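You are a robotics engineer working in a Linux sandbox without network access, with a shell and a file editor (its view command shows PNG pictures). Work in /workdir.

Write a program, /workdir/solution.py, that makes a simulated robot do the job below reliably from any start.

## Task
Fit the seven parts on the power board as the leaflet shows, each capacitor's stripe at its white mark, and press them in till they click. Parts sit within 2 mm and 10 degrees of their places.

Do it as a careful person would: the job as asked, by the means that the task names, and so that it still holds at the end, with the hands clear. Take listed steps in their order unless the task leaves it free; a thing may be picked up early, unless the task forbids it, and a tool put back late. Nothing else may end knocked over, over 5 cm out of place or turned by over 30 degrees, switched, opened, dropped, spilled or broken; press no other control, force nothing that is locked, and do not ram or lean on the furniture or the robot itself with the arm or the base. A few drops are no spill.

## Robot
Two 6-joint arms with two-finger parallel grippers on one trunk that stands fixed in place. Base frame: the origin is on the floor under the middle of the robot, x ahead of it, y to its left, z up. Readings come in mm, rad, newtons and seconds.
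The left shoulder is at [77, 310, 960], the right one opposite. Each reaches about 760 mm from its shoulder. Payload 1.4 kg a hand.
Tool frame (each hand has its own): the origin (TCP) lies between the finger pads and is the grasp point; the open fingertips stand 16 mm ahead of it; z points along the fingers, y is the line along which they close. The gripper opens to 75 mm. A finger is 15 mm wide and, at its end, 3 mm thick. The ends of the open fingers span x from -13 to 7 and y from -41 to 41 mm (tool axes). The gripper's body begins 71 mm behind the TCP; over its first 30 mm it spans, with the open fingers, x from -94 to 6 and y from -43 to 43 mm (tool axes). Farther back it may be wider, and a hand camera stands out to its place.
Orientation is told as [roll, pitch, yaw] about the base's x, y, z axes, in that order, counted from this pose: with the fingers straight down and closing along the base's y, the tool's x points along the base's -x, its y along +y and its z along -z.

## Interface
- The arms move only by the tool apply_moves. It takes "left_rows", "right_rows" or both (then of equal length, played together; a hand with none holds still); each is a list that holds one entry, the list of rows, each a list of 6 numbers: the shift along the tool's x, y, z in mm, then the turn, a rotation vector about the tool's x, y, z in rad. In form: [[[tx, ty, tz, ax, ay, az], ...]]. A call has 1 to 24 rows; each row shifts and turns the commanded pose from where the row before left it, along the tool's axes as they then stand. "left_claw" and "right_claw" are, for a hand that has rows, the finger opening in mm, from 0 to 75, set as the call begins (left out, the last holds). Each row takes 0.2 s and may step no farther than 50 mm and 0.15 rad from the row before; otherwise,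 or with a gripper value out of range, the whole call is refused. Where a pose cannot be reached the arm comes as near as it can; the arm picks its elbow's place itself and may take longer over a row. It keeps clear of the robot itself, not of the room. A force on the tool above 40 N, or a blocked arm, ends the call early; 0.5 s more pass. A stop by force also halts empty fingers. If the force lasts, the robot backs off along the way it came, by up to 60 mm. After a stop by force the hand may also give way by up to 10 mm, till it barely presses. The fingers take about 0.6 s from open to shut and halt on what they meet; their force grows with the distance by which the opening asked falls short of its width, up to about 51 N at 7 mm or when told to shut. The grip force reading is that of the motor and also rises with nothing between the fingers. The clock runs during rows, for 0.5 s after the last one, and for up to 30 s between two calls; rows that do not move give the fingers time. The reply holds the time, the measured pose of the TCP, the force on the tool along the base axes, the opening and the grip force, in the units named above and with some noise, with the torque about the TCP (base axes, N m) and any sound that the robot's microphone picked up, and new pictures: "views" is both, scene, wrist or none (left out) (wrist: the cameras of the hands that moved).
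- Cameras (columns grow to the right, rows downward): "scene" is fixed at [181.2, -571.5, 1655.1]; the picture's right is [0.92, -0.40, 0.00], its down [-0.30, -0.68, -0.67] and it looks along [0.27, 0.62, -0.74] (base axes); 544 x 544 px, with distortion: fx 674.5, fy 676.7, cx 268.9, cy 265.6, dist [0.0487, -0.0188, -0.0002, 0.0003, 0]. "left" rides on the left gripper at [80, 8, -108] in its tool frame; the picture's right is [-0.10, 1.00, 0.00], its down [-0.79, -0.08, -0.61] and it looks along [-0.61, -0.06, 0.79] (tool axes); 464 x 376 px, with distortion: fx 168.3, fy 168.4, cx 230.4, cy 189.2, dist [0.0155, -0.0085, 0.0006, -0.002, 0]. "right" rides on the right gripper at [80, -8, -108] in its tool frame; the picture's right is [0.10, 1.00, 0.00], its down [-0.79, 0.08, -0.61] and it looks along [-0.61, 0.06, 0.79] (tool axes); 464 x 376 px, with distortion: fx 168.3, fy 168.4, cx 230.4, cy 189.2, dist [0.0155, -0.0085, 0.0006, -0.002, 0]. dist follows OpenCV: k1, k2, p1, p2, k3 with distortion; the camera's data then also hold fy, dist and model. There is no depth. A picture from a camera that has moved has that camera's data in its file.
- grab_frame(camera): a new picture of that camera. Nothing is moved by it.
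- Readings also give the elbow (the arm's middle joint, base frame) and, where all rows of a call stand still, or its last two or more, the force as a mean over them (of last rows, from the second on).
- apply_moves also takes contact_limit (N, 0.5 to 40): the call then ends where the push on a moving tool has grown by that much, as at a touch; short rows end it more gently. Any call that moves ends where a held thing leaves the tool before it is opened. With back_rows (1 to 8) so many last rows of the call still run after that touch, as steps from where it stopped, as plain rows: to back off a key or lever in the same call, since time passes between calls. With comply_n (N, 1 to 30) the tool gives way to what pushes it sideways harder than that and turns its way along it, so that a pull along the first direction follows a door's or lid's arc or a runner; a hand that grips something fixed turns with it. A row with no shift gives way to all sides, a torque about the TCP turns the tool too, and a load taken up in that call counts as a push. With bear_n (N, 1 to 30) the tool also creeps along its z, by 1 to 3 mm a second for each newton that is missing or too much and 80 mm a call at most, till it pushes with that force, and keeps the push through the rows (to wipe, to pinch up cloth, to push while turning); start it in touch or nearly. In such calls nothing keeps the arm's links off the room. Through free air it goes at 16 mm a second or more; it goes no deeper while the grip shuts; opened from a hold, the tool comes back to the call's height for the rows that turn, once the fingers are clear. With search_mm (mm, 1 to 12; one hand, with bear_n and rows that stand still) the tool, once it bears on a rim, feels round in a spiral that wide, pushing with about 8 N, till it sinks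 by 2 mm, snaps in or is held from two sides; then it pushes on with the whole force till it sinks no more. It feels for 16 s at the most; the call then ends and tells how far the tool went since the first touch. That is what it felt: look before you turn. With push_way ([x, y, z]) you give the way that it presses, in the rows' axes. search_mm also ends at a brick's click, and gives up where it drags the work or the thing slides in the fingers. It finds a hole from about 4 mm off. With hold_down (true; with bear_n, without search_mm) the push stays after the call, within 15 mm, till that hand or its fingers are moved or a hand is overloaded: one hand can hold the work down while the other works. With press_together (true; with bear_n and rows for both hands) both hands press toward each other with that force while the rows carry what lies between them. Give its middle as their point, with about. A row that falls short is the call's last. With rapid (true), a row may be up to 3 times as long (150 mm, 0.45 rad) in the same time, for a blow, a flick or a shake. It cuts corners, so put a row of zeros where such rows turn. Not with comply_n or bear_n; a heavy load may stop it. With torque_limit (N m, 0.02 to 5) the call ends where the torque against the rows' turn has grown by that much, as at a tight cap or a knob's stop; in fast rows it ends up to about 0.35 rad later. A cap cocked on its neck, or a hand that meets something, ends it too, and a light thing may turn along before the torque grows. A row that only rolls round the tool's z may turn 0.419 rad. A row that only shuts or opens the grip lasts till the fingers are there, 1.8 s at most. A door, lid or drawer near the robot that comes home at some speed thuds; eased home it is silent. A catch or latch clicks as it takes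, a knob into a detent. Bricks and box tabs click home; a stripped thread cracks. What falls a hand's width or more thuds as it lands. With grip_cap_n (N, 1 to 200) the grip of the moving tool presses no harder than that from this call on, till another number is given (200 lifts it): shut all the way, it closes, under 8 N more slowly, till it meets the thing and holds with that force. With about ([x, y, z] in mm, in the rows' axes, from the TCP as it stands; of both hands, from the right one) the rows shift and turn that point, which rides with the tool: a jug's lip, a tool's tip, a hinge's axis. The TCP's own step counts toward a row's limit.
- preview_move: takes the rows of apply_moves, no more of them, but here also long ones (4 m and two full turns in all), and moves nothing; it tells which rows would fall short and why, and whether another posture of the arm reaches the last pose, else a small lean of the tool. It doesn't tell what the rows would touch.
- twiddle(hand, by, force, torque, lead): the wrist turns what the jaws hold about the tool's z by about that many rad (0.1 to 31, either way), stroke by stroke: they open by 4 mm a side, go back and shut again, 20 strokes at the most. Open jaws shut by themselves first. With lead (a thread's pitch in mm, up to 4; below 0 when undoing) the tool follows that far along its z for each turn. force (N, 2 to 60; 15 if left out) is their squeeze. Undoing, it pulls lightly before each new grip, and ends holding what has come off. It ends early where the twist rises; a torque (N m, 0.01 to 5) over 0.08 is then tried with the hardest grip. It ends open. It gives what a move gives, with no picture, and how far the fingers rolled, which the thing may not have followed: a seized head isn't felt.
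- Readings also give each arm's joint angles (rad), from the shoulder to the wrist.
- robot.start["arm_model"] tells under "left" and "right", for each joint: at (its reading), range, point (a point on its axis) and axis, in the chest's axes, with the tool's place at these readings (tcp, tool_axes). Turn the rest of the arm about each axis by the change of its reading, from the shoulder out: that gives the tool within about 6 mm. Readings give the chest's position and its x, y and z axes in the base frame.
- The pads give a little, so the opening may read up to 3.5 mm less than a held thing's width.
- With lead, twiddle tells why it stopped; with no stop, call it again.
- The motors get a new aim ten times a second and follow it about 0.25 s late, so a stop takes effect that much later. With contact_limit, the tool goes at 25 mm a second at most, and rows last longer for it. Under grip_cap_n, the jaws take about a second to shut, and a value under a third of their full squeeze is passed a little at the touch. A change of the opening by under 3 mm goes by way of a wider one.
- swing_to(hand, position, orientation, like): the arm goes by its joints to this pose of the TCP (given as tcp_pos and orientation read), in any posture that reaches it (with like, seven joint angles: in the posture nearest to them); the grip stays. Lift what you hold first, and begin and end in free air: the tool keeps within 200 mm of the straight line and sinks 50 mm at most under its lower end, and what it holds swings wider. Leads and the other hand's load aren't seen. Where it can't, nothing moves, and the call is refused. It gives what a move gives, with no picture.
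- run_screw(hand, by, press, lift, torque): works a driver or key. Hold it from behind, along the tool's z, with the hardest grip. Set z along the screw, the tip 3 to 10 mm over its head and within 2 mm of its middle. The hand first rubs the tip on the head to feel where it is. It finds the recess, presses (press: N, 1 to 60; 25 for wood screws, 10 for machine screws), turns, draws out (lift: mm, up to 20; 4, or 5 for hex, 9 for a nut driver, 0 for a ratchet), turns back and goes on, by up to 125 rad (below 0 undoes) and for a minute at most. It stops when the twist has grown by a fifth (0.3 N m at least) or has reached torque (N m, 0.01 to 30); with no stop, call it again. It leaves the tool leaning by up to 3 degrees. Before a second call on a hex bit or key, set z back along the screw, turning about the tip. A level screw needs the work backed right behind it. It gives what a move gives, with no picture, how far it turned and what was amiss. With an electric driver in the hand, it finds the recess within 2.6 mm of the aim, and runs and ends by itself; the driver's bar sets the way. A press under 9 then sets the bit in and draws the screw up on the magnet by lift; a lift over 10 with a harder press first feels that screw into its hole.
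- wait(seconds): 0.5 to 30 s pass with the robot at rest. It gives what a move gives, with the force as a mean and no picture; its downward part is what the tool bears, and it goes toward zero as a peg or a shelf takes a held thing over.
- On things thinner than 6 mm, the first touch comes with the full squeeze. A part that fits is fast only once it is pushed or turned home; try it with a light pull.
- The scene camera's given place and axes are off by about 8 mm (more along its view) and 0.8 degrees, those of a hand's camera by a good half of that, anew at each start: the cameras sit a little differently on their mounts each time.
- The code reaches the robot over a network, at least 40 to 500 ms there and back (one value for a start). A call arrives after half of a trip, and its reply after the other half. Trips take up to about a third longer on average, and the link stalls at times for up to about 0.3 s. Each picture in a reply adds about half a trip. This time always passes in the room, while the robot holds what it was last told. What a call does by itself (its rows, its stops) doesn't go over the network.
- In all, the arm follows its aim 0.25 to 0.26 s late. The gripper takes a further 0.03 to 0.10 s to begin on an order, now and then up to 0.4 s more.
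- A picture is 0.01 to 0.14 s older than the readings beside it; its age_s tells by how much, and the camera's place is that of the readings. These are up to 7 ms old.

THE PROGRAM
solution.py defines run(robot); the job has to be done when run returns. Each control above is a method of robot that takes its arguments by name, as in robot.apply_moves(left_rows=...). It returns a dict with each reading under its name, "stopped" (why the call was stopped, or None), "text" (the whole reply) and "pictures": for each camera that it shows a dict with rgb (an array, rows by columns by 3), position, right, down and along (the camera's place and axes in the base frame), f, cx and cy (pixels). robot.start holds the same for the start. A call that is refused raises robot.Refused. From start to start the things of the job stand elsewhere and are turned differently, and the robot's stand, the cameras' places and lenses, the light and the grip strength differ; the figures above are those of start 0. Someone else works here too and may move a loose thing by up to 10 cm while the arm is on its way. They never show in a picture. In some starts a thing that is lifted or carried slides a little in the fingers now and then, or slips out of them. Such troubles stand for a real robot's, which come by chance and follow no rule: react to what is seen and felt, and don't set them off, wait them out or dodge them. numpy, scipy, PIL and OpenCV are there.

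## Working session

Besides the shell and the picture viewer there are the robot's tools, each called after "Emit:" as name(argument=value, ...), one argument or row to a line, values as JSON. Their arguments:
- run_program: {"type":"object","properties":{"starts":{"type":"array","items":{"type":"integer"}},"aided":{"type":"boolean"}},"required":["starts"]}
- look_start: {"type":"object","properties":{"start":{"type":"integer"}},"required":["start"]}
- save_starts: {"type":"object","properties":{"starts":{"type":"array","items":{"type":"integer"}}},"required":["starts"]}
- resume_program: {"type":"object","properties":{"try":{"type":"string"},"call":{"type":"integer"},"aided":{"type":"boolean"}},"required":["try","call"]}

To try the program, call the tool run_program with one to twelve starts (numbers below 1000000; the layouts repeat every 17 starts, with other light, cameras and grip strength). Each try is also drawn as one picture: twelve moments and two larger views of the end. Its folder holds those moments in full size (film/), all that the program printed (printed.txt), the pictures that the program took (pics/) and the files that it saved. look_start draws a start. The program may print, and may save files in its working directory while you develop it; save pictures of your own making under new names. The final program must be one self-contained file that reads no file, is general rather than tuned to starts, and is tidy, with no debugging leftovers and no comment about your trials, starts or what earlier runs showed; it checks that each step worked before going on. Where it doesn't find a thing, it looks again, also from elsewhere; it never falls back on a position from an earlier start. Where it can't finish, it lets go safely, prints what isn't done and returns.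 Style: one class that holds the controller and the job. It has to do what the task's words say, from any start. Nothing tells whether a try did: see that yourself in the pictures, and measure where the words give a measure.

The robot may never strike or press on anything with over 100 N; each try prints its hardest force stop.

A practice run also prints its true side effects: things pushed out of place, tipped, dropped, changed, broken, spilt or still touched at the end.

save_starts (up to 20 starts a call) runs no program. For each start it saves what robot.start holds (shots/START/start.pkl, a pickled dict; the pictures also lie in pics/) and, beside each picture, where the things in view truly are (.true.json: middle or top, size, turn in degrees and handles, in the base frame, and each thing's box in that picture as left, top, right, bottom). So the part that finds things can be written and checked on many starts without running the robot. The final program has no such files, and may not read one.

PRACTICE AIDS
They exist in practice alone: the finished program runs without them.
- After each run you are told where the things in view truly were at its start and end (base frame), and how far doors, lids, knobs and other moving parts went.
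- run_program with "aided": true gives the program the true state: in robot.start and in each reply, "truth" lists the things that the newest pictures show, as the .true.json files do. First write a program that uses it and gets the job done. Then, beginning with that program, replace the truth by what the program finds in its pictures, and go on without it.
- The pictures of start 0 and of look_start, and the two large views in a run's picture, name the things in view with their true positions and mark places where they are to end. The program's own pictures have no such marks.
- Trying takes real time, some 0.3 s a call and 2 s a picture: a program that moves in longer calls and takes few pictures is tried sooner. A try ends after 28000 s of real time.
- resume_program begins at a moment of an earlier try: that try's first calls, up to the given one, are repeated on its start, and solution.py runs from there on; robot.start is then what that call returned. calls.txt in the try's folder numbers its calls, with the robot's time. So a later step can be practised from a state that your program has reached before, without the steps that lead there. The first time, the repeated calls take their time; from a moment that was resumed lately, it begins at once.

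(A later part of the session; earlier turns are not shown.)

```bash
cd /workdir; cat src/65_survey.py
```

```text
    # ------------------------------------------------------------ the survey of the table

    def own_hand(self, view, rays, grow=2.5, turned=np.eye(4)):
        """Depth at which rays of a view meet its own hand."""
        eye = self.eye(view.hand) @ turned
        palm = slab("black", (-100, FLAT_X + grow), (-70, 70), (-100, PALM_Z + grow))
        return np.minimum(finger_depth(rays, eye, view.opening, grow), cast([palm], rays, eye)[0])

    def shows_fixtures(self, camera, rays, names):
        """Tells for a camera's rays whether they meet one of these fixtures."""
        hit = np.zeros(rays.shape[:2], bool)
        for box in (self.fixtures[name] for name in names if name in self.fixtures):
            solid = slab("black", *np.c_[-box.half - 1.5, box.half + 1.5])
            hit |= cast([solid], rays, box.back @ camera)[1] >= 0
        return hit

    def shows_block_sides(self, camera, rays):
        """Tells for a camera's rays whether they meet a block's side or come close to that."""
        hit = np.zeros(rays.shape[:2], bool)
        for box in (self.fixtures[name] for name in BLOCKS if name in self.fixtures):
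            outer, top = (slab("pink", *np.c_[-box.half, box.half] + grow)
                          for grow in ((-2, 2), ((2, -2), (2, -2), (15.9, 0))))
            hit |= (cast([outer], rays, box.back @ camera)[1] >= 0) & (cast([top], rays, box.back @ camera)[1] < 0)
        return hit

    def table_maps(self, views, share, heights, hidden_by=()):
        """For each height and view, a map that tells the share of a colour there; nan where it isn't seen."""
        maps = []
        for view in views:
            rays = view.lens.rays[::2, ::2]
            hidden = (self.own_hand(view, rays) < np.inf) | self.shows_fixtures(self.camera(view), rays, hidden_by)
            hidden = cv2.resize(hidden.astype(np.uint8), view.lens.size, interpolation=cv2.INTER_NEAREST)
            rgb = blur(balanced(view), 0.6)
            shares = share(rgb) if share else cv2.morphologyEx(
                np.float32(bare_share(rgb, self.shows_block_sides(self.camera(view), view.lens.rays))), cv2.MORPH_CLOSE, np.ones((3, 3)))
            image = np.dstack([shares, 1 - hidden]).astype(np.float32)
            seen = [from_above(view.lens, self.camera(view), image, MAP_X, MAP_Y, height) for height in heights]
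            maps.append([np.where(level[..., 1] > 0.99, level[..., 0], np.nan).astype(np.float16) for level in seen])
        return np.array(maps).swapaxes(0, 1)

    def camera_at(self, hand, place, yaw, pitch, roll=0.0):
        """Motor angles that bring the camera to a place, with the tool turned by these degrees."""
        rotation = tool_pose(place, yaw * DEG, pitch * DEG, roll * DEG)[:3, :3]
        return self.joints_for(hand, pose(rotation, place - rotation @ self.eye(hand)[:3, 3]))

    def find_board(self):
        """Looks for the board with both hands, from several places if need be. Gives the views that show it."""
        for back, aside, yaw in ((280, 140, 15), (250, 200, 40), (250, 230, -10)):
            ways = {hand: joint_line(hand, self.joints[hand], self.camera_at(hand, (back, aside * side, 1040), -yaw * side, 18))
                    for hand, side in SIDE.items()}
            self.drive({hand: self.against_friction(hand, way) for hand, way in ways.items()}, 2, views="wrist")
            views = [self.look(hand) for hand in SIDE]
            for view in views:
                green = mean_seen(self.table_maps([view], board_share, [BOARD_Z])[0]) * (MAP_X < 660) * (abs(MAP_Y) < 260)[:, None]
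                for _ in range(3 if not self.sightings else 1):
                    if not self.sightings:
                        spot = best_box(green.astype(np.float32), 130, 85, [0.0])[1][:3, 3]
                        self.board = pose(rot_z(-90 * DEG), (spot[0], spot[1], BOARD_Z))
                        green[norm(map_points() - spot, axis=2) < 70] = 0
                    if self.sight_board(view, 30 if not self.sightings else 60):
                        break
            if self.sightings:
                return views
        raise Mishap("the board isn't to be seen")

    def find_leaflet(self, views):
        """Marks the room that the leaflet takes up: it leans back from the edge where its paper meets the table."""
        paper, teal = (mean_seen(self.table_maps(views, share, [TABLE_Z], HOLDER)[0]) for share in (paper_share, teal_share))
        evidence = (paper - np.minimum(4 * teal, 1)) * (MAP_X > self.board[0, 3])
        score, edge = best_box(evidence, 420, 16, np.arange(-30, 31, 1.5) * DEG, (24, 0, 16))
        self.log("leaflet", score, edge[:3, 3], turn_of(edge)[2] / DEG)  #DBG
        if score > 0.4:
            self.fixtures["leaflet"] = fixture(edge @ shift(-10) @ pose(rot_y(23 * DEG)) @ shift(80, 0, 150), (80, 214, 155))

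    def calibrate_arms(self, views):
        """Shows the board to each hand in postures that differ as much as they can."""
        for hand in SIDE:
            self.park(OTHER[hand])
            aims = [aimed_camera(self.board[:3, 3], *way) for way in itertools.product(
                (150, 210), (30, 45, 60), range(-100, 101, 20), (22, 32), [0], (-35, 0, 35))]
            options = [(q, aim) for aim in aims for q in [self.joints_to_see(hand, aim, 0.12)] if q is not None]
            tried = [self.joints[hand]]
            while options and len(tried) < 14:
                known = sum(seen.hand == hand for seen in self.sightings)
                if known >= 9:
                    break
                if known < 2:
                    options.sort(key=lambda option: -norm(option[0] - tried[-1]))
                else:
                    options.sort(key=lambda option: norm((option[0] - tried) * (2, 1, 1, 1, 1, 1), axis=1).min()
                                 - 0.35 * abs(option[0] - tried[-1]).max())
                q = self.joints_to_see(hand, options.pop()[1])
                if q is not None and self.gap(hand, q) > (25 if known < 4 else 12) and self.route(hand, q):
                    tried.append(q)
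                    self.travel(hand, q, views="wrist")
                    views.append(self.look(hand))
                    self.sight_board(views[-1], 30 if known < 4 else 15)
                    self.mark_holder()
            if sum(seen.hand == hand for seen in self.sightings) < 4:
                raise Mishap(f"the {hand} hand's camera doesn't make out the board")

    def mark_holder(self):
        self.fixtures["holder"] = fixture(self.board @ shift(z=-15), (84, 59, 15))
        self.fixtures["tabs"] = fixture(self.board @ shift(z=-27), (108, 13, 3))

    def find_block(self, hand, views):
        """Marks the parts block on a hand's side of the board."""
        pink, teal = (mean_seen(self.table_maps(views, share, [BLOCK_Z], HOLDER)[0]) for share in (pink_share, teal_share))
        evidence = np.minimum(2 * pink, 1) - np.minimum(3 * teal, 1)
        evidence[(MAP_Y - self.board[1, 3]) * SIDE[hand] < -10] = 0
        yaw = turn_of(best_box(evidence, 200, 56, np.arange(-180, 0, 8) * DEG)[1])[2]
        score, frame = best_box(evidence, 200, 56, yaw + np.arange(-5, 6) * DEG, (6, 6, 6))
        self.log("block", hand, score, frame[:3, 3], turn_of(frame)[2] / DEG)  #DBG
        self.fixtures.pop(hand + " block", None)
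        if score > 0.5:
            self.fixtures[hand + " block"] = fixture(frame @ shift(z=8), (28, 100, 8))

    def find_spots(self, views):
        """Places where something lies that isn't known yet, the likeliest first."""
        ground = map_points()
        away = {name: box_distance(carry(box.back, ground)[..., :2], box.half[:2]) for name, box in self.fixtures.items()}
        off_block = np.min([away[name] for name in BLOCKS if name in away] + [np.full(ground.shape[:2], 300.0)], 0)
        weights = np.array([norm(ground - self.camera(view)[:3, 3], axis=2) ** -4 for view in views], np.float32)
        levels = []
        for maps in self.table_maps(views, None, [TABLE_Z + 6, BLOCK_Z + 5], BACKDROPS):
            seen = np.isfinite(maps) * weights
            taken = 1 - np.nansum(maps * seen, 0) / (seen.sum(0) + 1e-30)
            levels.append(np.where(seen.sum(0) > 1.15 * seen.max(0), taken, np.nan))
        taken = np.fmax(np.where(off_block > 0, levels[0], np.nan), levels[1])
        open_table = np.pad((taken < 0.3).astype(np.uint8), 30)
        open_table = cv2.morphologyEx(open_table, cv2.MORPH_CLOSE, np.ones((41, 41)))[30:-30, 30:-30]
        self.open_table |= open_table > 0
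        taken = ramp(np.nan_to_num(taken), 0.5, 0.9) * cv2.erode(open_table, np.ones((7, 7)), borderValue=0)
        for part in self.parts:
            if part.pose is not None:
                middle = carry(part.pose, part.kind.middle)
                taken[part_distance(part.kind, carry(inv(part.pose), map_points(middle[2]))) < 6] = 0
        taken = blur(taken.astype(np.float32), 2.2) * np.interp(off_block, (70, 200), (1, 0.6))
        self.taken = taken  #DBG
        spots = []
        for _ in range(12):
            cell = np.unravel_index(taken.argmax(), taken.shape)
            if taken[cell] < 0.25:
                break
            spots.append(np.r_[ground[cell][:2], BLOCK_Z + 8 if off_block[cell] < 5 else TABLE_Z + 12])
            taken = taken * (norm(ground - ground[cell], axis=2) > 22)
        return spots

    def survey(self):
        views = [self.view(hand, self.robot.start["pictures"][hand]) for hand in SIDE]
        first = self.find_board()
        self.mark_holder()
        self.find_leaflet([view for view in first if view.on_board is not None])
        views += first
        with self.keeping_high():
            self.calibrate_arms(views)
        self.find_leaflet(views)

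    @contextlib.contextmanager
    def keeping_high(self):
        """Keeps the hands above any part that isn't found yet."""
        self.fixtures[UNSEEN] = fixture(shift(450, 0, TABLE_Z), (300, 450, 42))
        try:
            yield
        finally:
            del self.fixtures[UNSEEN]

    def table_shot(self, view, centre, radius, step, skip=None):
        """A shot of a place on the table, with the bare table and blocks as its ground."""
        shot = make_shot(view, self.camera(view), centre, radius, step)
        shot.usable &= self.own_hand(view, shot.rays, turned=shot.turned) == np.inf
        shot.usable &= ~self.shows_fixtures(shot.camera, shot.rays, BACKDROPS)
        for part in self.parts_near(centre, skip):
            shot.cover = np.minimum(shot.cover, cast(grown(part.kind, 1.5), shot.rays, inv(part.pose) @ shot.camera)[0])
        bare = bare_share(blur(shot.rgb, 0.6), self.shows_block_sides(shot.camera, shot.rays)) > 0.5
        bare = cv2.distanceTransform(bare.astype(np.uint8), cv2.DIST_L2, 3) > 1.9 / shot.step
        bare = cv2.dilate(bare.astype(np.uint8), np.ones((3, 3))) > 0
        shot.ground = ground_of(shot, bare & shot.usable & (shot.cover == np.inf))
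        return shot

    def in_plain_sight(self, place, eye):
        """Tells whether the fixtures and the known parts leave a place to be seen from the point eye."""
        way = unit(eye - place)
        before = place + way * np.arange(12, 90, 4)[:, None]
        behind = place - way * np.linspace(0, (place[2] - TABLE_Z) / max(way[2], 0.2), 5)[:, None]
        gaps = [box_distance(carry(box.back, np.vstack([before, behind]) if name in BACKDROPS else before), box.half) - 3
                for name, box in self.fixtures.items() if name != UNSEEN]
        gaps += [part_distance(part.kind, carry(inv(part.pose), before)) for part in self.parts_near(place)
                 if norm(carry(part.pose, part.kind.middle) - place) > 12]
        return np.hstack(gaps).min() > 0

    def views_of(self, place, views, count):
        """The views that show a place best, from different sides, each with its direction and distance."""
        options = []
        for view in views:
            camera = self.camera(view)
            if in_picture(view.lens, project(view.lens, camera, place), 15).all():
                local = (place - camera[:3, 3]) @ camera[:3, :3]
                if self.own_hand(view, np.float32(local[:2] / local[2]).reshape(1, 1, 2), 9)[0, 0] == np.inf:
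                    distance = norm(local) * (1 if self.in_plain_sight(place, camera[:3, 3]) else 2.5)
                    options.append((view, unit(camera[:3, 3] - place), distance))
        chosen = []
        while options and len(chosen) < count:
            options.sort(key=lambda option: -option[2] * (1 + 1.5 * max([option[1] @ way for _, way, _ in chosen] + [0]) ** 4))
            chosen.append(options.pop())
        return chosen

    def polish(self, fits, views, step, tilt, drop, skip=None):
        """Refines guesses at what lies in one place, all on the same shots."""
        middles = np.array([carry(fit.pose, fit.kind.middle) for fit in fits])
        centre = middles.mean(0)
        radius = max(norm(middle - centre) + fit.kind.radius for middle, fit in zip(middles, fits)) + 2
        shots = [self.table_shot(view, centre, radius, step, skip) for view in views]
        self.shots = shots  #DBG
        return [refine(fit.kind, fit.pose, shots, lying_prior(fit.kind, tilt, drop), (0.8, 0, 0, 0)) for fit in fits]

    def identify(self, place, views, kinds, reach=12.0):
        """Fits parts of these kinds to what lies near a place. Gives the fits, the best first."""
        views = [view for view, _, _ in self.views_of(place, views, 4)]
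        shots = [self.table_shot(view, place, reach + 26, SCAN_STEP) for view in views]
        guesses = distinct([guess for kind in kinds if views for guess in lying_guesses(kind, shots, place, reach, 5)], 10)
        if not guesses:
            return []
        fits = distinct(self.polish([guess for guess in guesses if guess.cost < 0.4 * guesses[0].cost], views, 1.3, 0.15, 3), 3)
        best = fits[0]
        twins = [Record(kind=best.kind, pose=best.pose @ twin) for twin in best.kind.twins]
        fits = distinct(fits + self.polish(twins, views, 1.3, 0.15, 3), 5)
        return distinct(self.polish(fits, views, 0.65, 0.03, 1.2), 5)

    def name_spots(self, views, least_gains, hints=()):
        """Finds out which of the missing parts the views show, the plainest cases first."""
        spots = [Record(place=place, tried_with=0) for place in [*hints, *self.find_spots(views)]]
        for least, spot in itertools.product(least_gains, spots):
            missing = self.missing()
            if not missing or any(part_distance(part.kind, carry(inv(part.pose), spot.place)) < 7
                                  for part in self.parts_near(spot.place)):
                continue
            if spot.tried_with != len(missing):
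                spot.tried_with = len(missing)
                spot.fits = self.identify(spot.place, views, {part.kind.name: part.kind for part in missing}.values())
                self.log("spot", spot.place, [(fit.kind.name, int(fit.cost), round(fit.miss, 2), int(fit.area)) for fit in spot.fits])  #DBG
            if spot.fits and spot.fits[0].miss < 0.45 and spot.fits[0].cost < -least * spot.fits[0].area:
                part = next(part for part in missing if part.kind is spot.fits[0].kind)
                part.pose, part.views = weigh(part, spot.fits).pose, views
                part.fits, part.shots = spot.fits, self.shots  #DBG
                self.log("NAMED", part.kind.name, self.versus(part.kind, part.pose), [int(way.cost) for way in part.ways])  #DBG

    def missing(self):
        return [part for part in self.parts if part.pose is None and not self.holder(part)]

    def holder(self, part):
        return next((hand for hand, held in self.held.items() if held and held.part is part), None)

    def hand_for(self, place):
        return "left" if place[1] > self.board[1, 3] / 2 else "right"

    def look_at(self, hand, places, views, distances=(100, 120, 145, 170), spread=80 * DEG):
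        """Takes pictures till each place is seen from within these distances and from sides that far apart."""
        for place in places:
            for _ in range(3):
                sides = [unit(way[:2]) for _, way, distance in self.views_of(place, views, 6) if distance < distances[-1] + 10]
                if any(a @ b < math.cos(spread) for a in sides for b in sides):
                    break

                def cost(eye):
                    return (norm(eye - place) / 70 + max([unit((eye - place)[:2]) @ side for side in sides] + [-1])
                            + 2 * (not self.in_plain_sight(place, eye)))

                q = self.viewpoint(hand, place, cost, distances, (40, 52, 64))
                if q is None or any(view.hand == hand and abs(view.q - q).max() < 0.1 for view in views):
                    break
                self.travel(hand, q, views="wrist")
                views.append(self.look(hand))

    def look_at_spots(self, hand, views, count=3):
        spots = [place for place in (self.find_spots(views) if views else ()) if self.hand_for(place) == hand]
        if spots:
            self.park(OTHER[hand])
        self.look_at(hand, sorted(spots[:count], key=lambda place: place[0]), views)

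    def look_over(self, hand, views):
        """Looks at a hand's side of the table: from above for the block, then closely at what lies there."""
        self.park(OTHER[hand])
        first = len(views)
        self.look_at(hand, [np.array([450, self.board[1, 3] + 210 * SIDE[hand], BLOCK_Z])], views, (240, 290), 50 * DEG)
        if len(views) > first:
            self.find_block(hand, views[first:])
            self.look_at_spots(hand, views, 6)
            self.find_block(hand, views[first:])

    def look_around(self, hand, views):
        """Looks closely at all of a hand's side of the table."""
        self.park(OTHER[hand])
        places = [(330, 90), (330, 290), (450, 330), (580, 290), (580, 90), (450, 180)]
        self.look_at(hand, [np.array([x, self.board[1, 3] / 2 + y * SIDE[hand], BLOCK_Z]) for x, y in places],
                     views, (150, 200), 50 * DEG)
        self.look_at_spots(hand, views, 5)

    def find_parts(self, hands):
        """Looks ever more widely for the parts that are missing, first on these hands' sides."""
        views = []
        with self.keeping_high():
            for look, gains in ((self.look_over, (0.9, 0.5)), (self.look_at_spots, (0.9, 0.5)), (self.look_around, (0.9, 0.5, 0.1))):
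                known = len(views)
                for hand in hands if self.missing() else ():
                    look(hand, views)
                if len(views) > known:
                    self.name_spots(views, gains)

    def find_again(self, part):
        """Looks for a part that isn't in its place: where it was seen last, then on that side, then on both."""
        place, part.last_seen = part.last_seen, None
        if place is None:
            self.find_parts(list(SIDE))
        else:
            hand, views, place = self.hand_for(place), [], np.r_[place[:2], TABLE_Z + 12]
            self.park(OTHER[hand])
            with self.keeping_high():
                self.look_at(hand, [place], views)
                self.look_at_spots(hand, views, 1)
                if views:
                    self.name_spots(views, (0.9, 0.5), [place])
            if part.pose is None:
                self.find_parts([hand])
        if part.pose is None:
            raise Mishap(f"the {part.kind.name} isn't to be seen")

    def forget_side(self, hand):
        """Forgets the loose parts on a hand's side, where something has been moved, and finds them anew."""
        for part in self.parts:
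            if part.pose is not None and not part.seated and self.hand_for(part.pose[:3, 3]) == hand:
                part.pose = None
        self.find_parts([hand])
```

```bash
cd /workdir; cat src/68_choose.py src/70_hold.py
```

```text
    # ------------------------------------------------------------ choosing grasps

    def posture_costs(self, hand, tools, far):
        """Rates a stack of tool poses that are reached from the poses far; inf where the arm can't take them."""
        q, before = self.rough_joints(hand, tools), self.rough_joints(hand, far)
        margin, elbow = np.minimum(leeway(q), leeway(before)), np.minimum(q, before)[:, 2]
        costs = 0.06 / np.maximum(margin, 0.01) + 0.15 / np.maximum(elbow - 0.3, 0.01)
        for failed in self.shunned[hand]:
            costs += 3 * np.exp(-((q - failed) ** 2).sum(1) / 0.2)
        return np.where((margin > 0.09) & (elbow > 0.5), costs, np.inf)

    def grasp_costs(self, hand, frame, grasps, room, back, skip=None):
        """Rates grasps on a part at frame, with the fingers open by room; inf where they can't be taken.

        The tool must also be able to stand back by that shift, or along its own axis if back is a number."""
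        tools = frame @ grasps["tool"]
        lean = np.arccos(np.clip(-tools[:, 2, 2], -1, 1))
        costs = self.posture_costs(hand, tools, tools @ shift(z=-back) if np.isscalar(back) else pose(None, back) @ tools)
        tips = carry(tools, np.array([(FLAT_X, 0, TIP_Z), (FINGER_BACK[-1], 0, TIP_Z)]))
        costs[(lean > 57 * DEG) | (self.fixed_gap(tips).min(1) < -0.3)] = np.inf
        costs += (lean / (45 * DEG)) ** 2 + 40 / grasps["area"]
        tested, gaps = self.some_of(costs, 2500), np.full(len(grasps), -1.0)
        for width in np.unique(grasps["width"][tested]):
            some = tested[grasps["width"][tested] == width]
            gaps[some] = self.hand_gaps(hand, tools[some], round(width + room), skip, BODY_MARGIN)
        return costs + np.where(gaps > -0.3, 3 / np.maximum(gaps, 1.2) + 3 * np.maximum(1.2 - gaps, 0), np.inf)

    def pick_options(self, part, hand, frame):
        """The grasps by which a hand can pick a part up from this pose, and their costs."""
        kind, up = part.kind, frame[2, :3]
        if kind.round and abs(up[2]) < 0.9:
            grasps = spun(self.grasps[kind.name], [math.atan2(up[0], -up[1])])
        else:
            grasps = self.all_grasps(kind)
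        upward = up @ grasps["tool"][:, :3, :3]
        some = (upward[:, 2] < -0.5) & (abs(upward[:, 1]) < 0.65)
        costs = self.grasp_costs(hand, frame, grasps[some], APPROACH_ROOM, STAND_OFF, part) + (upward[some, 1] / 0.3) ** 2
        return grasps[some][costs < np.inf], costs[costs < np.inf]

    def seats(self, part):
        """The poses, in the board's frame, in which a part sits right."""
        return [shift(*part.place) @ pose(rot_z(spin)) for spin in (0, math.pi)[:1 + part.kind.half_turn]]

    def seat_costs(self, part, hand, grasps):
        """Rates grasps for setting a part into the board, for each of its seats."""
        kind, tools = part.kind, grasps["tool"]
        offset = (grasps["centre"] - kind.tips.mean(0)) * (1, 1, 0)
        lever = norm(np.cross(offset, tools[:, :3, 1]), axis=1)
        extra = (lever / 4) ** 2 + kind.round * (1 + tools[:, 1, 0]) * 0.6
        return np.array([self.grasp_costs(hand, self.board @ seat, grasps, RELEASE_ROOM, HOVER * UP, part) + extra
                         for seat in self.seats(part)])

    def some_of(self, costs, count, spread=1.5):
        """Numbers of some of the options that can be taken; the cheaper are the likelier."""
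        chosen = np.argsort(costs - spread * self.chance.gumbel(size=len(costs)))[:count]
        return chosen[costs[chosen] < np.inf]

    def all_grasps(self, kind):
        grasps = self.grasps[kind.name]
        return spun(grasps, np.arange(0, 180, 22.5) * DEG) if kind.round else grasps

    def seat_options(self, part, hand, count):
        """Some of the grasps by which a hand can set a part into the board, and their costs."""
        grasps = self.all_grasps(part.kind)
        grasps = grasps[grasps["tool"][:, 2, 2] < -0.5]
        costs = self.seat_costs(part, hand, grasps).min(0)
        some = self.some_of(costs, count)
        return grasps[some], costs[some]

    def passing_costs(self, hand, give, takes):
        return passing_costs(hand, give, takes, self.eye(OTHER[hand])[:3, 3])

    def aloft_costs(self, hand, tools):
        """Rates tool poses for work in the air: low over the table, so that a part that drops doesn't go far."""
        corners = carry(tools, np.vstack([hand_boxes(hand, 0)[0], (0, 0, TIP_Z), -WRIST_TO_TCP]))
        spare = np.minimum(corners[..., 2] - BOARD_Z - 45, corners[..., 0] - TRUNK_X - 15) - (45, 35, 15, 20, 5, 45)
        costs = self.posture_costs(hand, tools, tools @ shift(z=-STAND_OFF)) + (tools[:, 2, 3] - BOARD_Z - 60) / 150
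        return np.where(spare.min(1) > 0, costs, np.inf)

    def aloft_poses(self, hand):
        """Tool poses between the robot and the board, turned every way, with their costs."""
        costs = self.aloft_costs(hand, self.aloft)
        return self.aloft[costs < np.inf], costs[costs < np.inf]

    def meeting(self, hand, poses, across, opening):
        """The best of a hand's poses for meeting the other hand, which is to stand at across from it."""
        tools, costs = poses
        costs = costs + self.aloft_costs(OTHER[hand], tools @ across)
        for k in np.argsort(costs)[:8]:
            aims = [(hand, tools[k])] + [(OTHER[hand], tools[k] @ across @ shift(z=-back)) for back in (0, STAND_OFF)]
            joints = [self.joints_for(*aim) for aim in aims]
            if costs[k] == np.inf or any(q is None for q in joints):
                continue
            giver, *takers = (self.stance(arm, q, opening) for (arm, _), q in zip(aims, joints))
            if (min(self.room_gap(stance) for stance in (giver, *takers)) > 20
                    and min(self.arms_gap(giver, taker, hands=False) for taker in takers) > 30):
                return Record(cost=costs[k], joints=joints[0])
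        return None

    def best_pass(self, part, hand, gives, costs, passes):
        """The cheapest plan to pass a part on from one of the grasps gives and into the board; None if there is none."""
        some_gives = self.some_of(costs, 120 if passes == 1 else 20)
        gives, costs, count = gives[some_gives], costs[some_gives], min(PAIRS // len(some_gives), 3000)
        if passes == 1:
            takes, later = self.seat_options(part, OTHER[hand], count)
        else:
            takes = self.chance.choice(self.all_grasps(part.kind), count)
            later = 40 / takes["area"]
        totals = costs[:, None] + [self.passing_costs(hand, give, takes) for give in gives] + later + passes * PASSING
        if passes == 2:
            some, (ends, last) = self.some_of(totals.min(0), 120, 0.5), self.seat_options(part, hand, 200)
            onward = [np.min(last + self.passing_costs(OTHER[hand], take, ends), initial=np.inf) for take in takes[some]]
            takes, totals = takes[some], totals[:, some] + onward
        poses, plans, tried = self.aloft_poses(hand), [], []
        for flat in np.argsort(totals, None)[:600]:
            number, take, cost = flat // len(takes), takes[flat % len(takes)], totals.flat[flat]
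            if cost == np.inf or len(tried) > 60 or any(plan.cost < cost + 1.5 for plan in plans):
                break
            across = inv(gives[number]["tool"]) @ take["tool"]
            if all(norm(across[:3, :3] - old) > 0.3 for old in tried):
                tried.append(across[:3, :3])
                meeting = self.meeting(hand, poses, across, take["width"] + APPROACH_ROOM)
                if meeting:
                    plans.append(Record(cost=cost + meeting.cost, hand=hand, number=some_gives[number], take=take,
                                        joints=meeting.joints, seat=None))
        return min(plans, key=lambda plan: plan.cost, default=None)

    def plan(self, part, options, may_lay_down):
        """The cheapest way of a part into the board; options tells for each hand the grasps it may begin with.

        The plan names the hand, the grasp's number and what comes next: the seat, the other hand's grasp, or
        neither, if the part is first to be laid down where it is easier to get at."""
        options, plans = {hand: some for hand, some in options.items() if len(some[0])}, []
        for hand, (grasps, costs) in options.items():
            totals = costs + self.seat_costs(part, hand, grasps)
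            seat, number = np.unravel_index(totals.argmin(), totals.shape)
            plans.append(Record(cost=totals.min(), hand=hand, number=number, take=None, seat=self.seats(part)[seat]))
            if may_lay_down:
                plans.append(Record(cost=costs.min() + LAYING_DOWN + 4 * part.laid_down, hand=hand,
                                    number=costs.argmin(), take=None, seat=None))
        for passes in (1, 2):
            for hand, (grasps, costs) in sorted(options.items(), key=lambda option: option[1][1].min()):
                if all(plan.cost > costs.min() + 2 + passes * (PASSING + 3) for plan in plans):
                    plans += filter(None, [self.best_pass(part, hand, grasps, costs, passes)])
        return min((plan for plan in plans if plan.cost < np.inf), key=lambda plan: plan.cost, default=None)

    def laying_options(self, hand, on_pins=False):
        """Poses on the free table in which a hand can lay down what it holds, and their costs."""
        held = self.held[hand]
        kind, grasp = held.part.kind, grasp_of(held.part.kind, held.grip)
        ground = map_points(TABLE_Z + 40)[::12, ::12]
        spare = cv2.distanceTransform(self.open_table.astype(np.uint8), cv2.DIST_L2, 3)[::12, ::12] * MAP_STEP
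        for box in self.fixtures.values():
            spare = np.minimum(spare, box_distance(carry(box.back, ground), box.half + (0, 0, 40)))
        for part in self.parts_near(ground):
            spare = np.minimum(spare, norm(ground - part.pose[:3, 3], axis=2) - 25)
        free = (spare > 30) & (abs(ground[..., 0] - 390) < 130) & (abs(ground[..., 1]) < 420)
        places, roomy = ground[free], 40 / spare[free]
        ways = np.cross(UP, held.grip[1, :3]) * np.array([[1], [-1]]) if kind.round else kind.rests[1:]
        frames, costs = [], []
        for way, yaw, drop in itertools.product([*ways] + [UP] * on_pins, range(0, 360, 30), (1, 5, 12)):
            rotation = rot_z(yaw * DEG) @ turn_between(unit(way), UP)
            origin = -rotation @ kind.middle * (1, 1, 0) + (drop - 40 - (kind.points @ rotation[2]).min()) * UP
            for k in self.some_of(roomy, 8):
                frames.append(pose(rotation, places[k] + origin))
                costs.append(roomy[k] + 0.4 * drop + 2 * (angle_between(way, held.upward) > 20 * DEG))
        if not frames:
            raise Mishap("there is no free place on the table")
        frames = np.array(frames)
        return frames, costs + self.grasp_costs(hand, frames, np.tile(grasp, len(frames)), RELEASE_ROOM, HOVER * UP)

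    def best_laying(self, hand):
        """The pose in which to lay a part down so that it is easiest to get into the board from there."""
        part = self.held[hand].part
        frames, costs = self.laying_options(hand)
        some, options, origins = self.some_of(costs, 16, 0.6), {}, {}
        if not len(some):
            raise Mishap(f"the {hand} hand can't lay the {part.kind.name} down")
        for picker in SIDE:
            picks = [self.pick_options(part, picker, frames[k]) for k in some]
            origins[picker] = np.repeat(some, [len(grasps) for grasps, _ in picks])
            options[picker] = np.hstack([grasps for grasps, _ in picks]), np.hstack([c for _, c in picks]) + costs[origins[picker]]
        plan = self.plan(part, options, False)
        return frames[origins[plan.hand][plan.number] if plan else costs.argmin()]

    # ------------------------------------------------------------ a part in the hand

    def hand_shot(self, hand, view, step=0.5):
        """A shot of the part that a hand holds, in that hand's tool frame."""
        held, other = self.held[hand], inv(view.other) @ self.eye(view.hand)
        kind = held.part.kind
        shot = make_shot(view, self.eye(hand) if view.hand == hand else other, carry(held.grip, kind.middle),
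                         kind.radius + 9, step)
        shot.cover = np.minimum(self.own_hand(view, shot.rays, 0.8, shot.turned),
                                finger_depth(shot.rays, other @ shot.turned, view.other_opening, 1.5))
        shot.slip = 0.1 if view.hand == hand else 2.5
        return shot

    def line_up(self, view):
        """Corrects where a view has the other hand, by the part that this holds."""
        held = self.held[OTHER[view.hand]]
        for reach in (6, 1.5):
            move = lined_up(held.part.kind, held.grip, self.hand_shot(OTHER[view.hand], view, 0.9), reach)
            view.other = view.other @ pose(None, move)

    def check_grip(self, hand, view):
        """Follows small shifts of a part in the fingers; after a larger one it has to be inspected anew."""
        held = self.held[hand]
        kind = held.part.kind
        fit = refine(kind, held.grip, [self.hand_shot(hand, view)], holding_prior(kind, held.anchor, 0.8, 0.015, 0.1),
                     (1, 0.5, 0, 0))
        off = apart(kind, fit.pose, held.anchor)
        self.log("grip", hand, kind.name, deg6(off), "miss", fit.miss, fit.area, fit.cost, self.versus(kind, self.tool(hand) @ fit.pose))  #DBG
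        self.keep("grip", hand, [view], held.anchor, fit.pose, kind.name)  #DBG
        held.grip = fit.pose
        if norm(off[:3]) > 2.5 or abs(off[4]) > 3 * DEG:
            held.doubt = 1.0
            raise Mishap(f"the {kind.name} has shifted in the fingers")

    def show(self, hand, side):
        """Turns a side of the held part, given in the tool's frame, to the other hand's camera. Gives both views."""
        held, other = self.held[hand], OTHER[hand]
        tools, costs = self.aloft_poses(hand)
        costs = (costs - 4 * tools[:, :3, :3] @ side @ unit((-0.3, -0.8 * SIDE[hand], 0.55))
                 + 0.4 * abs(self.rough_joints(hand, tools) - self.joints[hand]).max(1))
        for q in (self.joints_for(hand, tools[k]) for k in np.argsort(costs)[:30]):
            if q is not None and self.room_gap(self.stance(hand, q)) > 20:
                self.travel(hand, q, views="wrist")
                break
        own, tool = self.look(hand), self.tool(hand)
        centre, facing = carry(tool @ held.grip, held.part.kind.middle), tool[:3, :3] @ side

        def cost(eye):
            way, radius = unit(eye - centre), held.part.kind.radius
            behind = centre - way * np.arange(radius + 12, 300, 8)[:, None]
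            near_hand = hand_distance(carry(inv(tool), behind), hand, held.width) - radius
            near_fixture = min(box_distance(carry(box.back, behind), box.half).min() for box in self.fixtures.values())
            return (norm(eye - centre) / 70 - 4 * way @ facing + 1.5 * ramp(-near_hand.min(), -5, radius)
                    + 0.5 * ramp(-near_fixture, -40, 0))

        q = self.viewpoint(other, centre, cost, (95, 115, 145), (10, 25, 40, 55), held.part.kind.radius + 2)
        if q is None:
            self.shunned[hand].append(self.joints[hand])
            raise Mishap(f"the {other} hand's camera gets no view of the {held.part.kind.name}")
        self.travel(other, q, views="wrist")
        view = self.look(other)
        self.park(other)
        self.line_up(view)
        return [own, view]

    def inspect(self, hand):
        """Shows the held part to the other hand's camera till it is sure how the part sits in the fingers."""
        held = self.held[hand]
        part, kind, seen = held.part, held.part.kind, [unit(self.eye(hand)[:3, 3])]
        for _ in range(4):
            ratings = ((SIDES @ np.transpose(seen)).max(1) + 0.6 * SIDES[:, 1] ** 2 + 4 * ramp(-SIDES[:, 2], 0.2, 0.8)
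                       + 2 * kind.round * SIDES @ held.grip[:3, 1])
            views = self.show(hand, SIDES[ratings.argmin()])
            seen.append(unit((inv(views[1].other) @ self.eye(OTHER[hand]))[:3, 3] - carry(held.grip, kind.middle)))
            shots, fits = [self.hand_shot(hand, view) for view in views], []
            ways = part.ways + [Record(turn=twin, cost=SURE) for twin in kind.twins]
            for way, lean in itertools.product(ways, (0, -0.25, 0.25) if held.doubt >= 1 else [0]):
                anchor = held.grip @ way.turn
                hold = pinch_of(kind, anchor)
                if (way is ways[0] or not lean) and hold.width == held.width:
                    anchor = centred(kind, anchor)
                    prior = holding_prior(kind, anchor, 0.8 + 2 * held.doubt, 0.02 + 0.2 * held.doubt, 0.4)
                    fits.append(refine(kind, nudged(kind, anchor, lean * np.eye(6)[4]), shots, prior, (2, 1, 0.5, 0, 0)))
                    fits[-1].cost += way.cost
            best = weigh(part, fits)
            self.log("inspect", kind.name, deg6(apart(kind, best.pose, held.grip)), "sd", deg6(np.sqrt(np.diag(best.spread))), "miss", best.miss, best.area, [int(fit.cost) for fit in fits], [int(way.cost) for way in part.ways], best.slips[1], self.versus(kind, self.tool(hand) @ best.pose))  #DBG
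            self.keep("inspect", hand, views, held.grip, best.pose, kind.name)  #DBG
            held.grip = held.anchor = best.pose
            stripe_seen = not kind.round or best.pose[:3, 2] @ best.spread[3:, 3:] @ best.pose[:3, 2] < (3 * DEG) ** 2
            if stripe_seen and len(part.ways) == 1:
                break
        if not stripe_seen:
            raise Mishap(f"the {kind.name}'s stripe isn't to be seen")
        held.doubt = 0.0

    # ------------------------------------------------------------ taking and giving

    def confirm(self, part, views):
        """Checks in new views that a part still lies in its place. Gives its pose as they tell it."""
        kind, before = part.kind, part.pose
        centre = carry(before, kind.middle)
        older = [view for view, _, _ in self.views_of(centre, part.views, 2)]
        shots = [self.table_shot(view, centre, kind.radius + 9, 0.65, part) for view in views[::-1] + older]
        for number, shot in enumerate(shots):
            shot.slip = 0.3 if number < len(views) else 2.0
        fits = [refine(kind, before @ way.turn, shots, lying_prior(kind, 0.02, 1.0), (2, 1, 0.5, 0, 0))
                for way in (part.ways if len(views) == 1 else part.ways[:1])]
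        for fit, way in zip(fits, part.ways):
            fit.alone = compare(kind, pose(None, fit.slips[0]) @ fit.pose, shots[0], slopes=False)
            fit.cost = way.cost + EVIDENCE * fit.alone.cost
        best = weigh(part, fits) if len(views) == 1 else fits[0]
        self.log("confirm", kind.name, deg6(apart(kind, best.pose, before)), "miss", best.miss, best.alone.miss, best.alone.area, best.alone.cost, [int(way.cost) for way in part.ways], self.versus(kind, best.pose))  #DBG
        self.keep("confirm", views[0].hand, views[-1:], before, best.pose, kind.name)  #DBG
        if best.alone.area > 80 and best.alone.cost > -0.5 * best.alone.area:
            raise Moved(f"the {kind.name} isn't where it was")
        part.pose = best.pose
        if norm(turn_of(followed(kind, np.eye(4), before, best.pose))) > 25 * DEG:
            raise Mishap(f"the {kind.name} lies otherwise than it seemed")
        return best.pose

    def offered(self, hand, views):
        """The pose of the part that the other hand holds out, as this hand's new views tell it."""
        held = self.held[OTHER[hand]]
        kind = held.part.kind
        if len(views) == 1:
            self.line_up(views[0])
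        else:
            views[-1].other = inv(self.tool(hand)) @ self.camera(views[0]) @ inv(self.eye(hand)) @ views[0].other
        shots = [self.hand_shot(OTHER[hand], view) for view in views]
        for shot in shots:
            shot.slip = 0.3
        trust = trusting(2.2, 2.2, 2.2, 0.015, 0.015, 0.015)
        fit = refine(kind, held.grip, shots, lambda frame: (apart(kind, frame, held.grip), trust), (1.5, 1, 0.5, 0, 0))
        self.log("offered", kind.name, deg6(apart(kind, fit.pose, held.grip)), "lined", twist_of(inv(self.tool(OTHER[hand])) @ self.tool(hand) @ views[-1].other)[:3], "sd", np.sqrt(np.diag(fit.spread))[:3], "miss", fit.miss, fit.area, fit.cost)  #DBG
        self.keep("offered", OTHER[hand], views[-1:], held.grip, fit.pose, kind.name)  #DBG
        return self.tool(hand) @ views[-1].other @ fit.pose

    def close_on(self, hand, hold):
        """Shuts the fingers, gently at first. Tells whether they have the part by this pinch."""
        self.set_claw(hand, 0, 5, grip_cap_n=6)
        self.log("closing", hand, self.opening(hand), hold.width)  #DBG
        self.set_claw(hand, 0, 2, grip_cap_n=hold.force)
        self.log("closed", hand, self.opening(hand), hold.width, self.reply[hand + "_gripper_force"], self.force(hand))  #DBG
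        return abs(self.opening(hand) + 1.0 - hold.width) < 2.0

    def take(self, part, hand, grasp, frame, locate):
        """Grips a part that is expected at frame; locate tells its pose from new views."""
        kind, target, lead, views = part.kind, frame @ grasp["tool"], 0.0, []
        hold = pinch_of(kind, inv(grasp["tool"]))
        self.claw[hand] = hold.width + APPROACH_ROOM
        self.travel(hand, self.joints_near(hand, target @ shift(z=-STAND_OFF)), views="wrist")
        try:
            for short in (13, 0):
                views.append(self.look(hand))
                seen = locate(views)
                target, frame = followed(kind, target, frame, seen), seen
                lead = self.approach(hand, target @ shift(z=-short), -16 * target[:3, 2], lead, 2 if short else 3)
            if not self.close_on(hand, hold):
                self.shunned[hand].append(self.joints[hand])
                self.set_claw(hand, hold.width + APPROACH_ROOM)
                raise Mishap(f"the {hand} hand's fingers missed the {kind.name}")
        except Mishap:
            self.straight(hand, target @ shift(z=-STAND_OFF))
            raise
        grip = centred(kind, inv(self.tool(hand)) @ frame)
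        self.held[hand] = Record(part=part, width=hold.width, grip=grip, anchor=grip, upward=frame[2, :3], doubt=0.0)

    def pick(self, part):
        options = {hand: self.pick_options(part, hand, part.pose) for hand in SIDE}
        plan = self.plan(part, options, True)
        if plan is None:
            self.forget_side(self.hand_for(part.pose[:3, 3]))
            raise Mishap(f"no hand gets at the {part.kind.name}")
        hand, kind = plan.hand, part.kind
        self.log("PICK", kind.name, hand, plan.cost, "seat" if plan.seat is not None else "pass" if plan.take is not None else "lay", options[hand][0][plan.number]["width"], options[hand][0][plan.number]["area"], (part.pose @ options[hand][0][plan.number]["tool"])[:3, 2])  #DBG
        try:
            self.take(part, hand, options[hand][0][plan.number], part.pose, functools.partial(self.confirm, part))
        except Moved:
            self.forget_side(self.hand_for(part.pose[:3, 3]))
            raise
        upright, part.pose = part.pose[2, 2] > 0.99, None
        self.held[hand].doubt = 0.3 if not upright else 0.05 * (kind.round or len(part.ways) > 1)
        if ALWAYS: self.held[hand].doubt += 0.01  #DBG
        self.lift(hand, step=6.0)

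    def hand_over(self, hand, plan):
        held, other = self.held[hand], OTHER[hand]
        self.travel(hand, plan.joints, views="wrist")
        self.check_grip(hand, self.look(hand))
        try:
            self.take(held.part, other, plan.take, self.tool(hand) @ held.grip, functools.partial(self.offered, other))
        except Mishap:
            self.shunned[hand].append(plan.joints)
            held.doubt = 0.3
            raise
        self.held[hand], self.held[other].doubt = None, 0.1
        self.set_claw(hand, held.width + RELEASE_ROOM)
        self.withdraw(hand)

    def lay_down(self, hand, frame):
        held = self.held[hand]
        target = frame @ inv(held.grip)
        self.travel(hand, self.joints_near(hand, shift(z=HOVER) @ target))
        self.approach(hand, target, 16 * UP, self.approach(hand, shift(z=10) @ target, 16 * UP, tries=2), 1)
        self.held[hand], held.part.last_seen = None, carry(frame, held.part.kind.middle)
        held.part.laid_down += 1
        self.set_claw(hand, held.width + RELEASE_ROOM)
        self.lift(hand)
```

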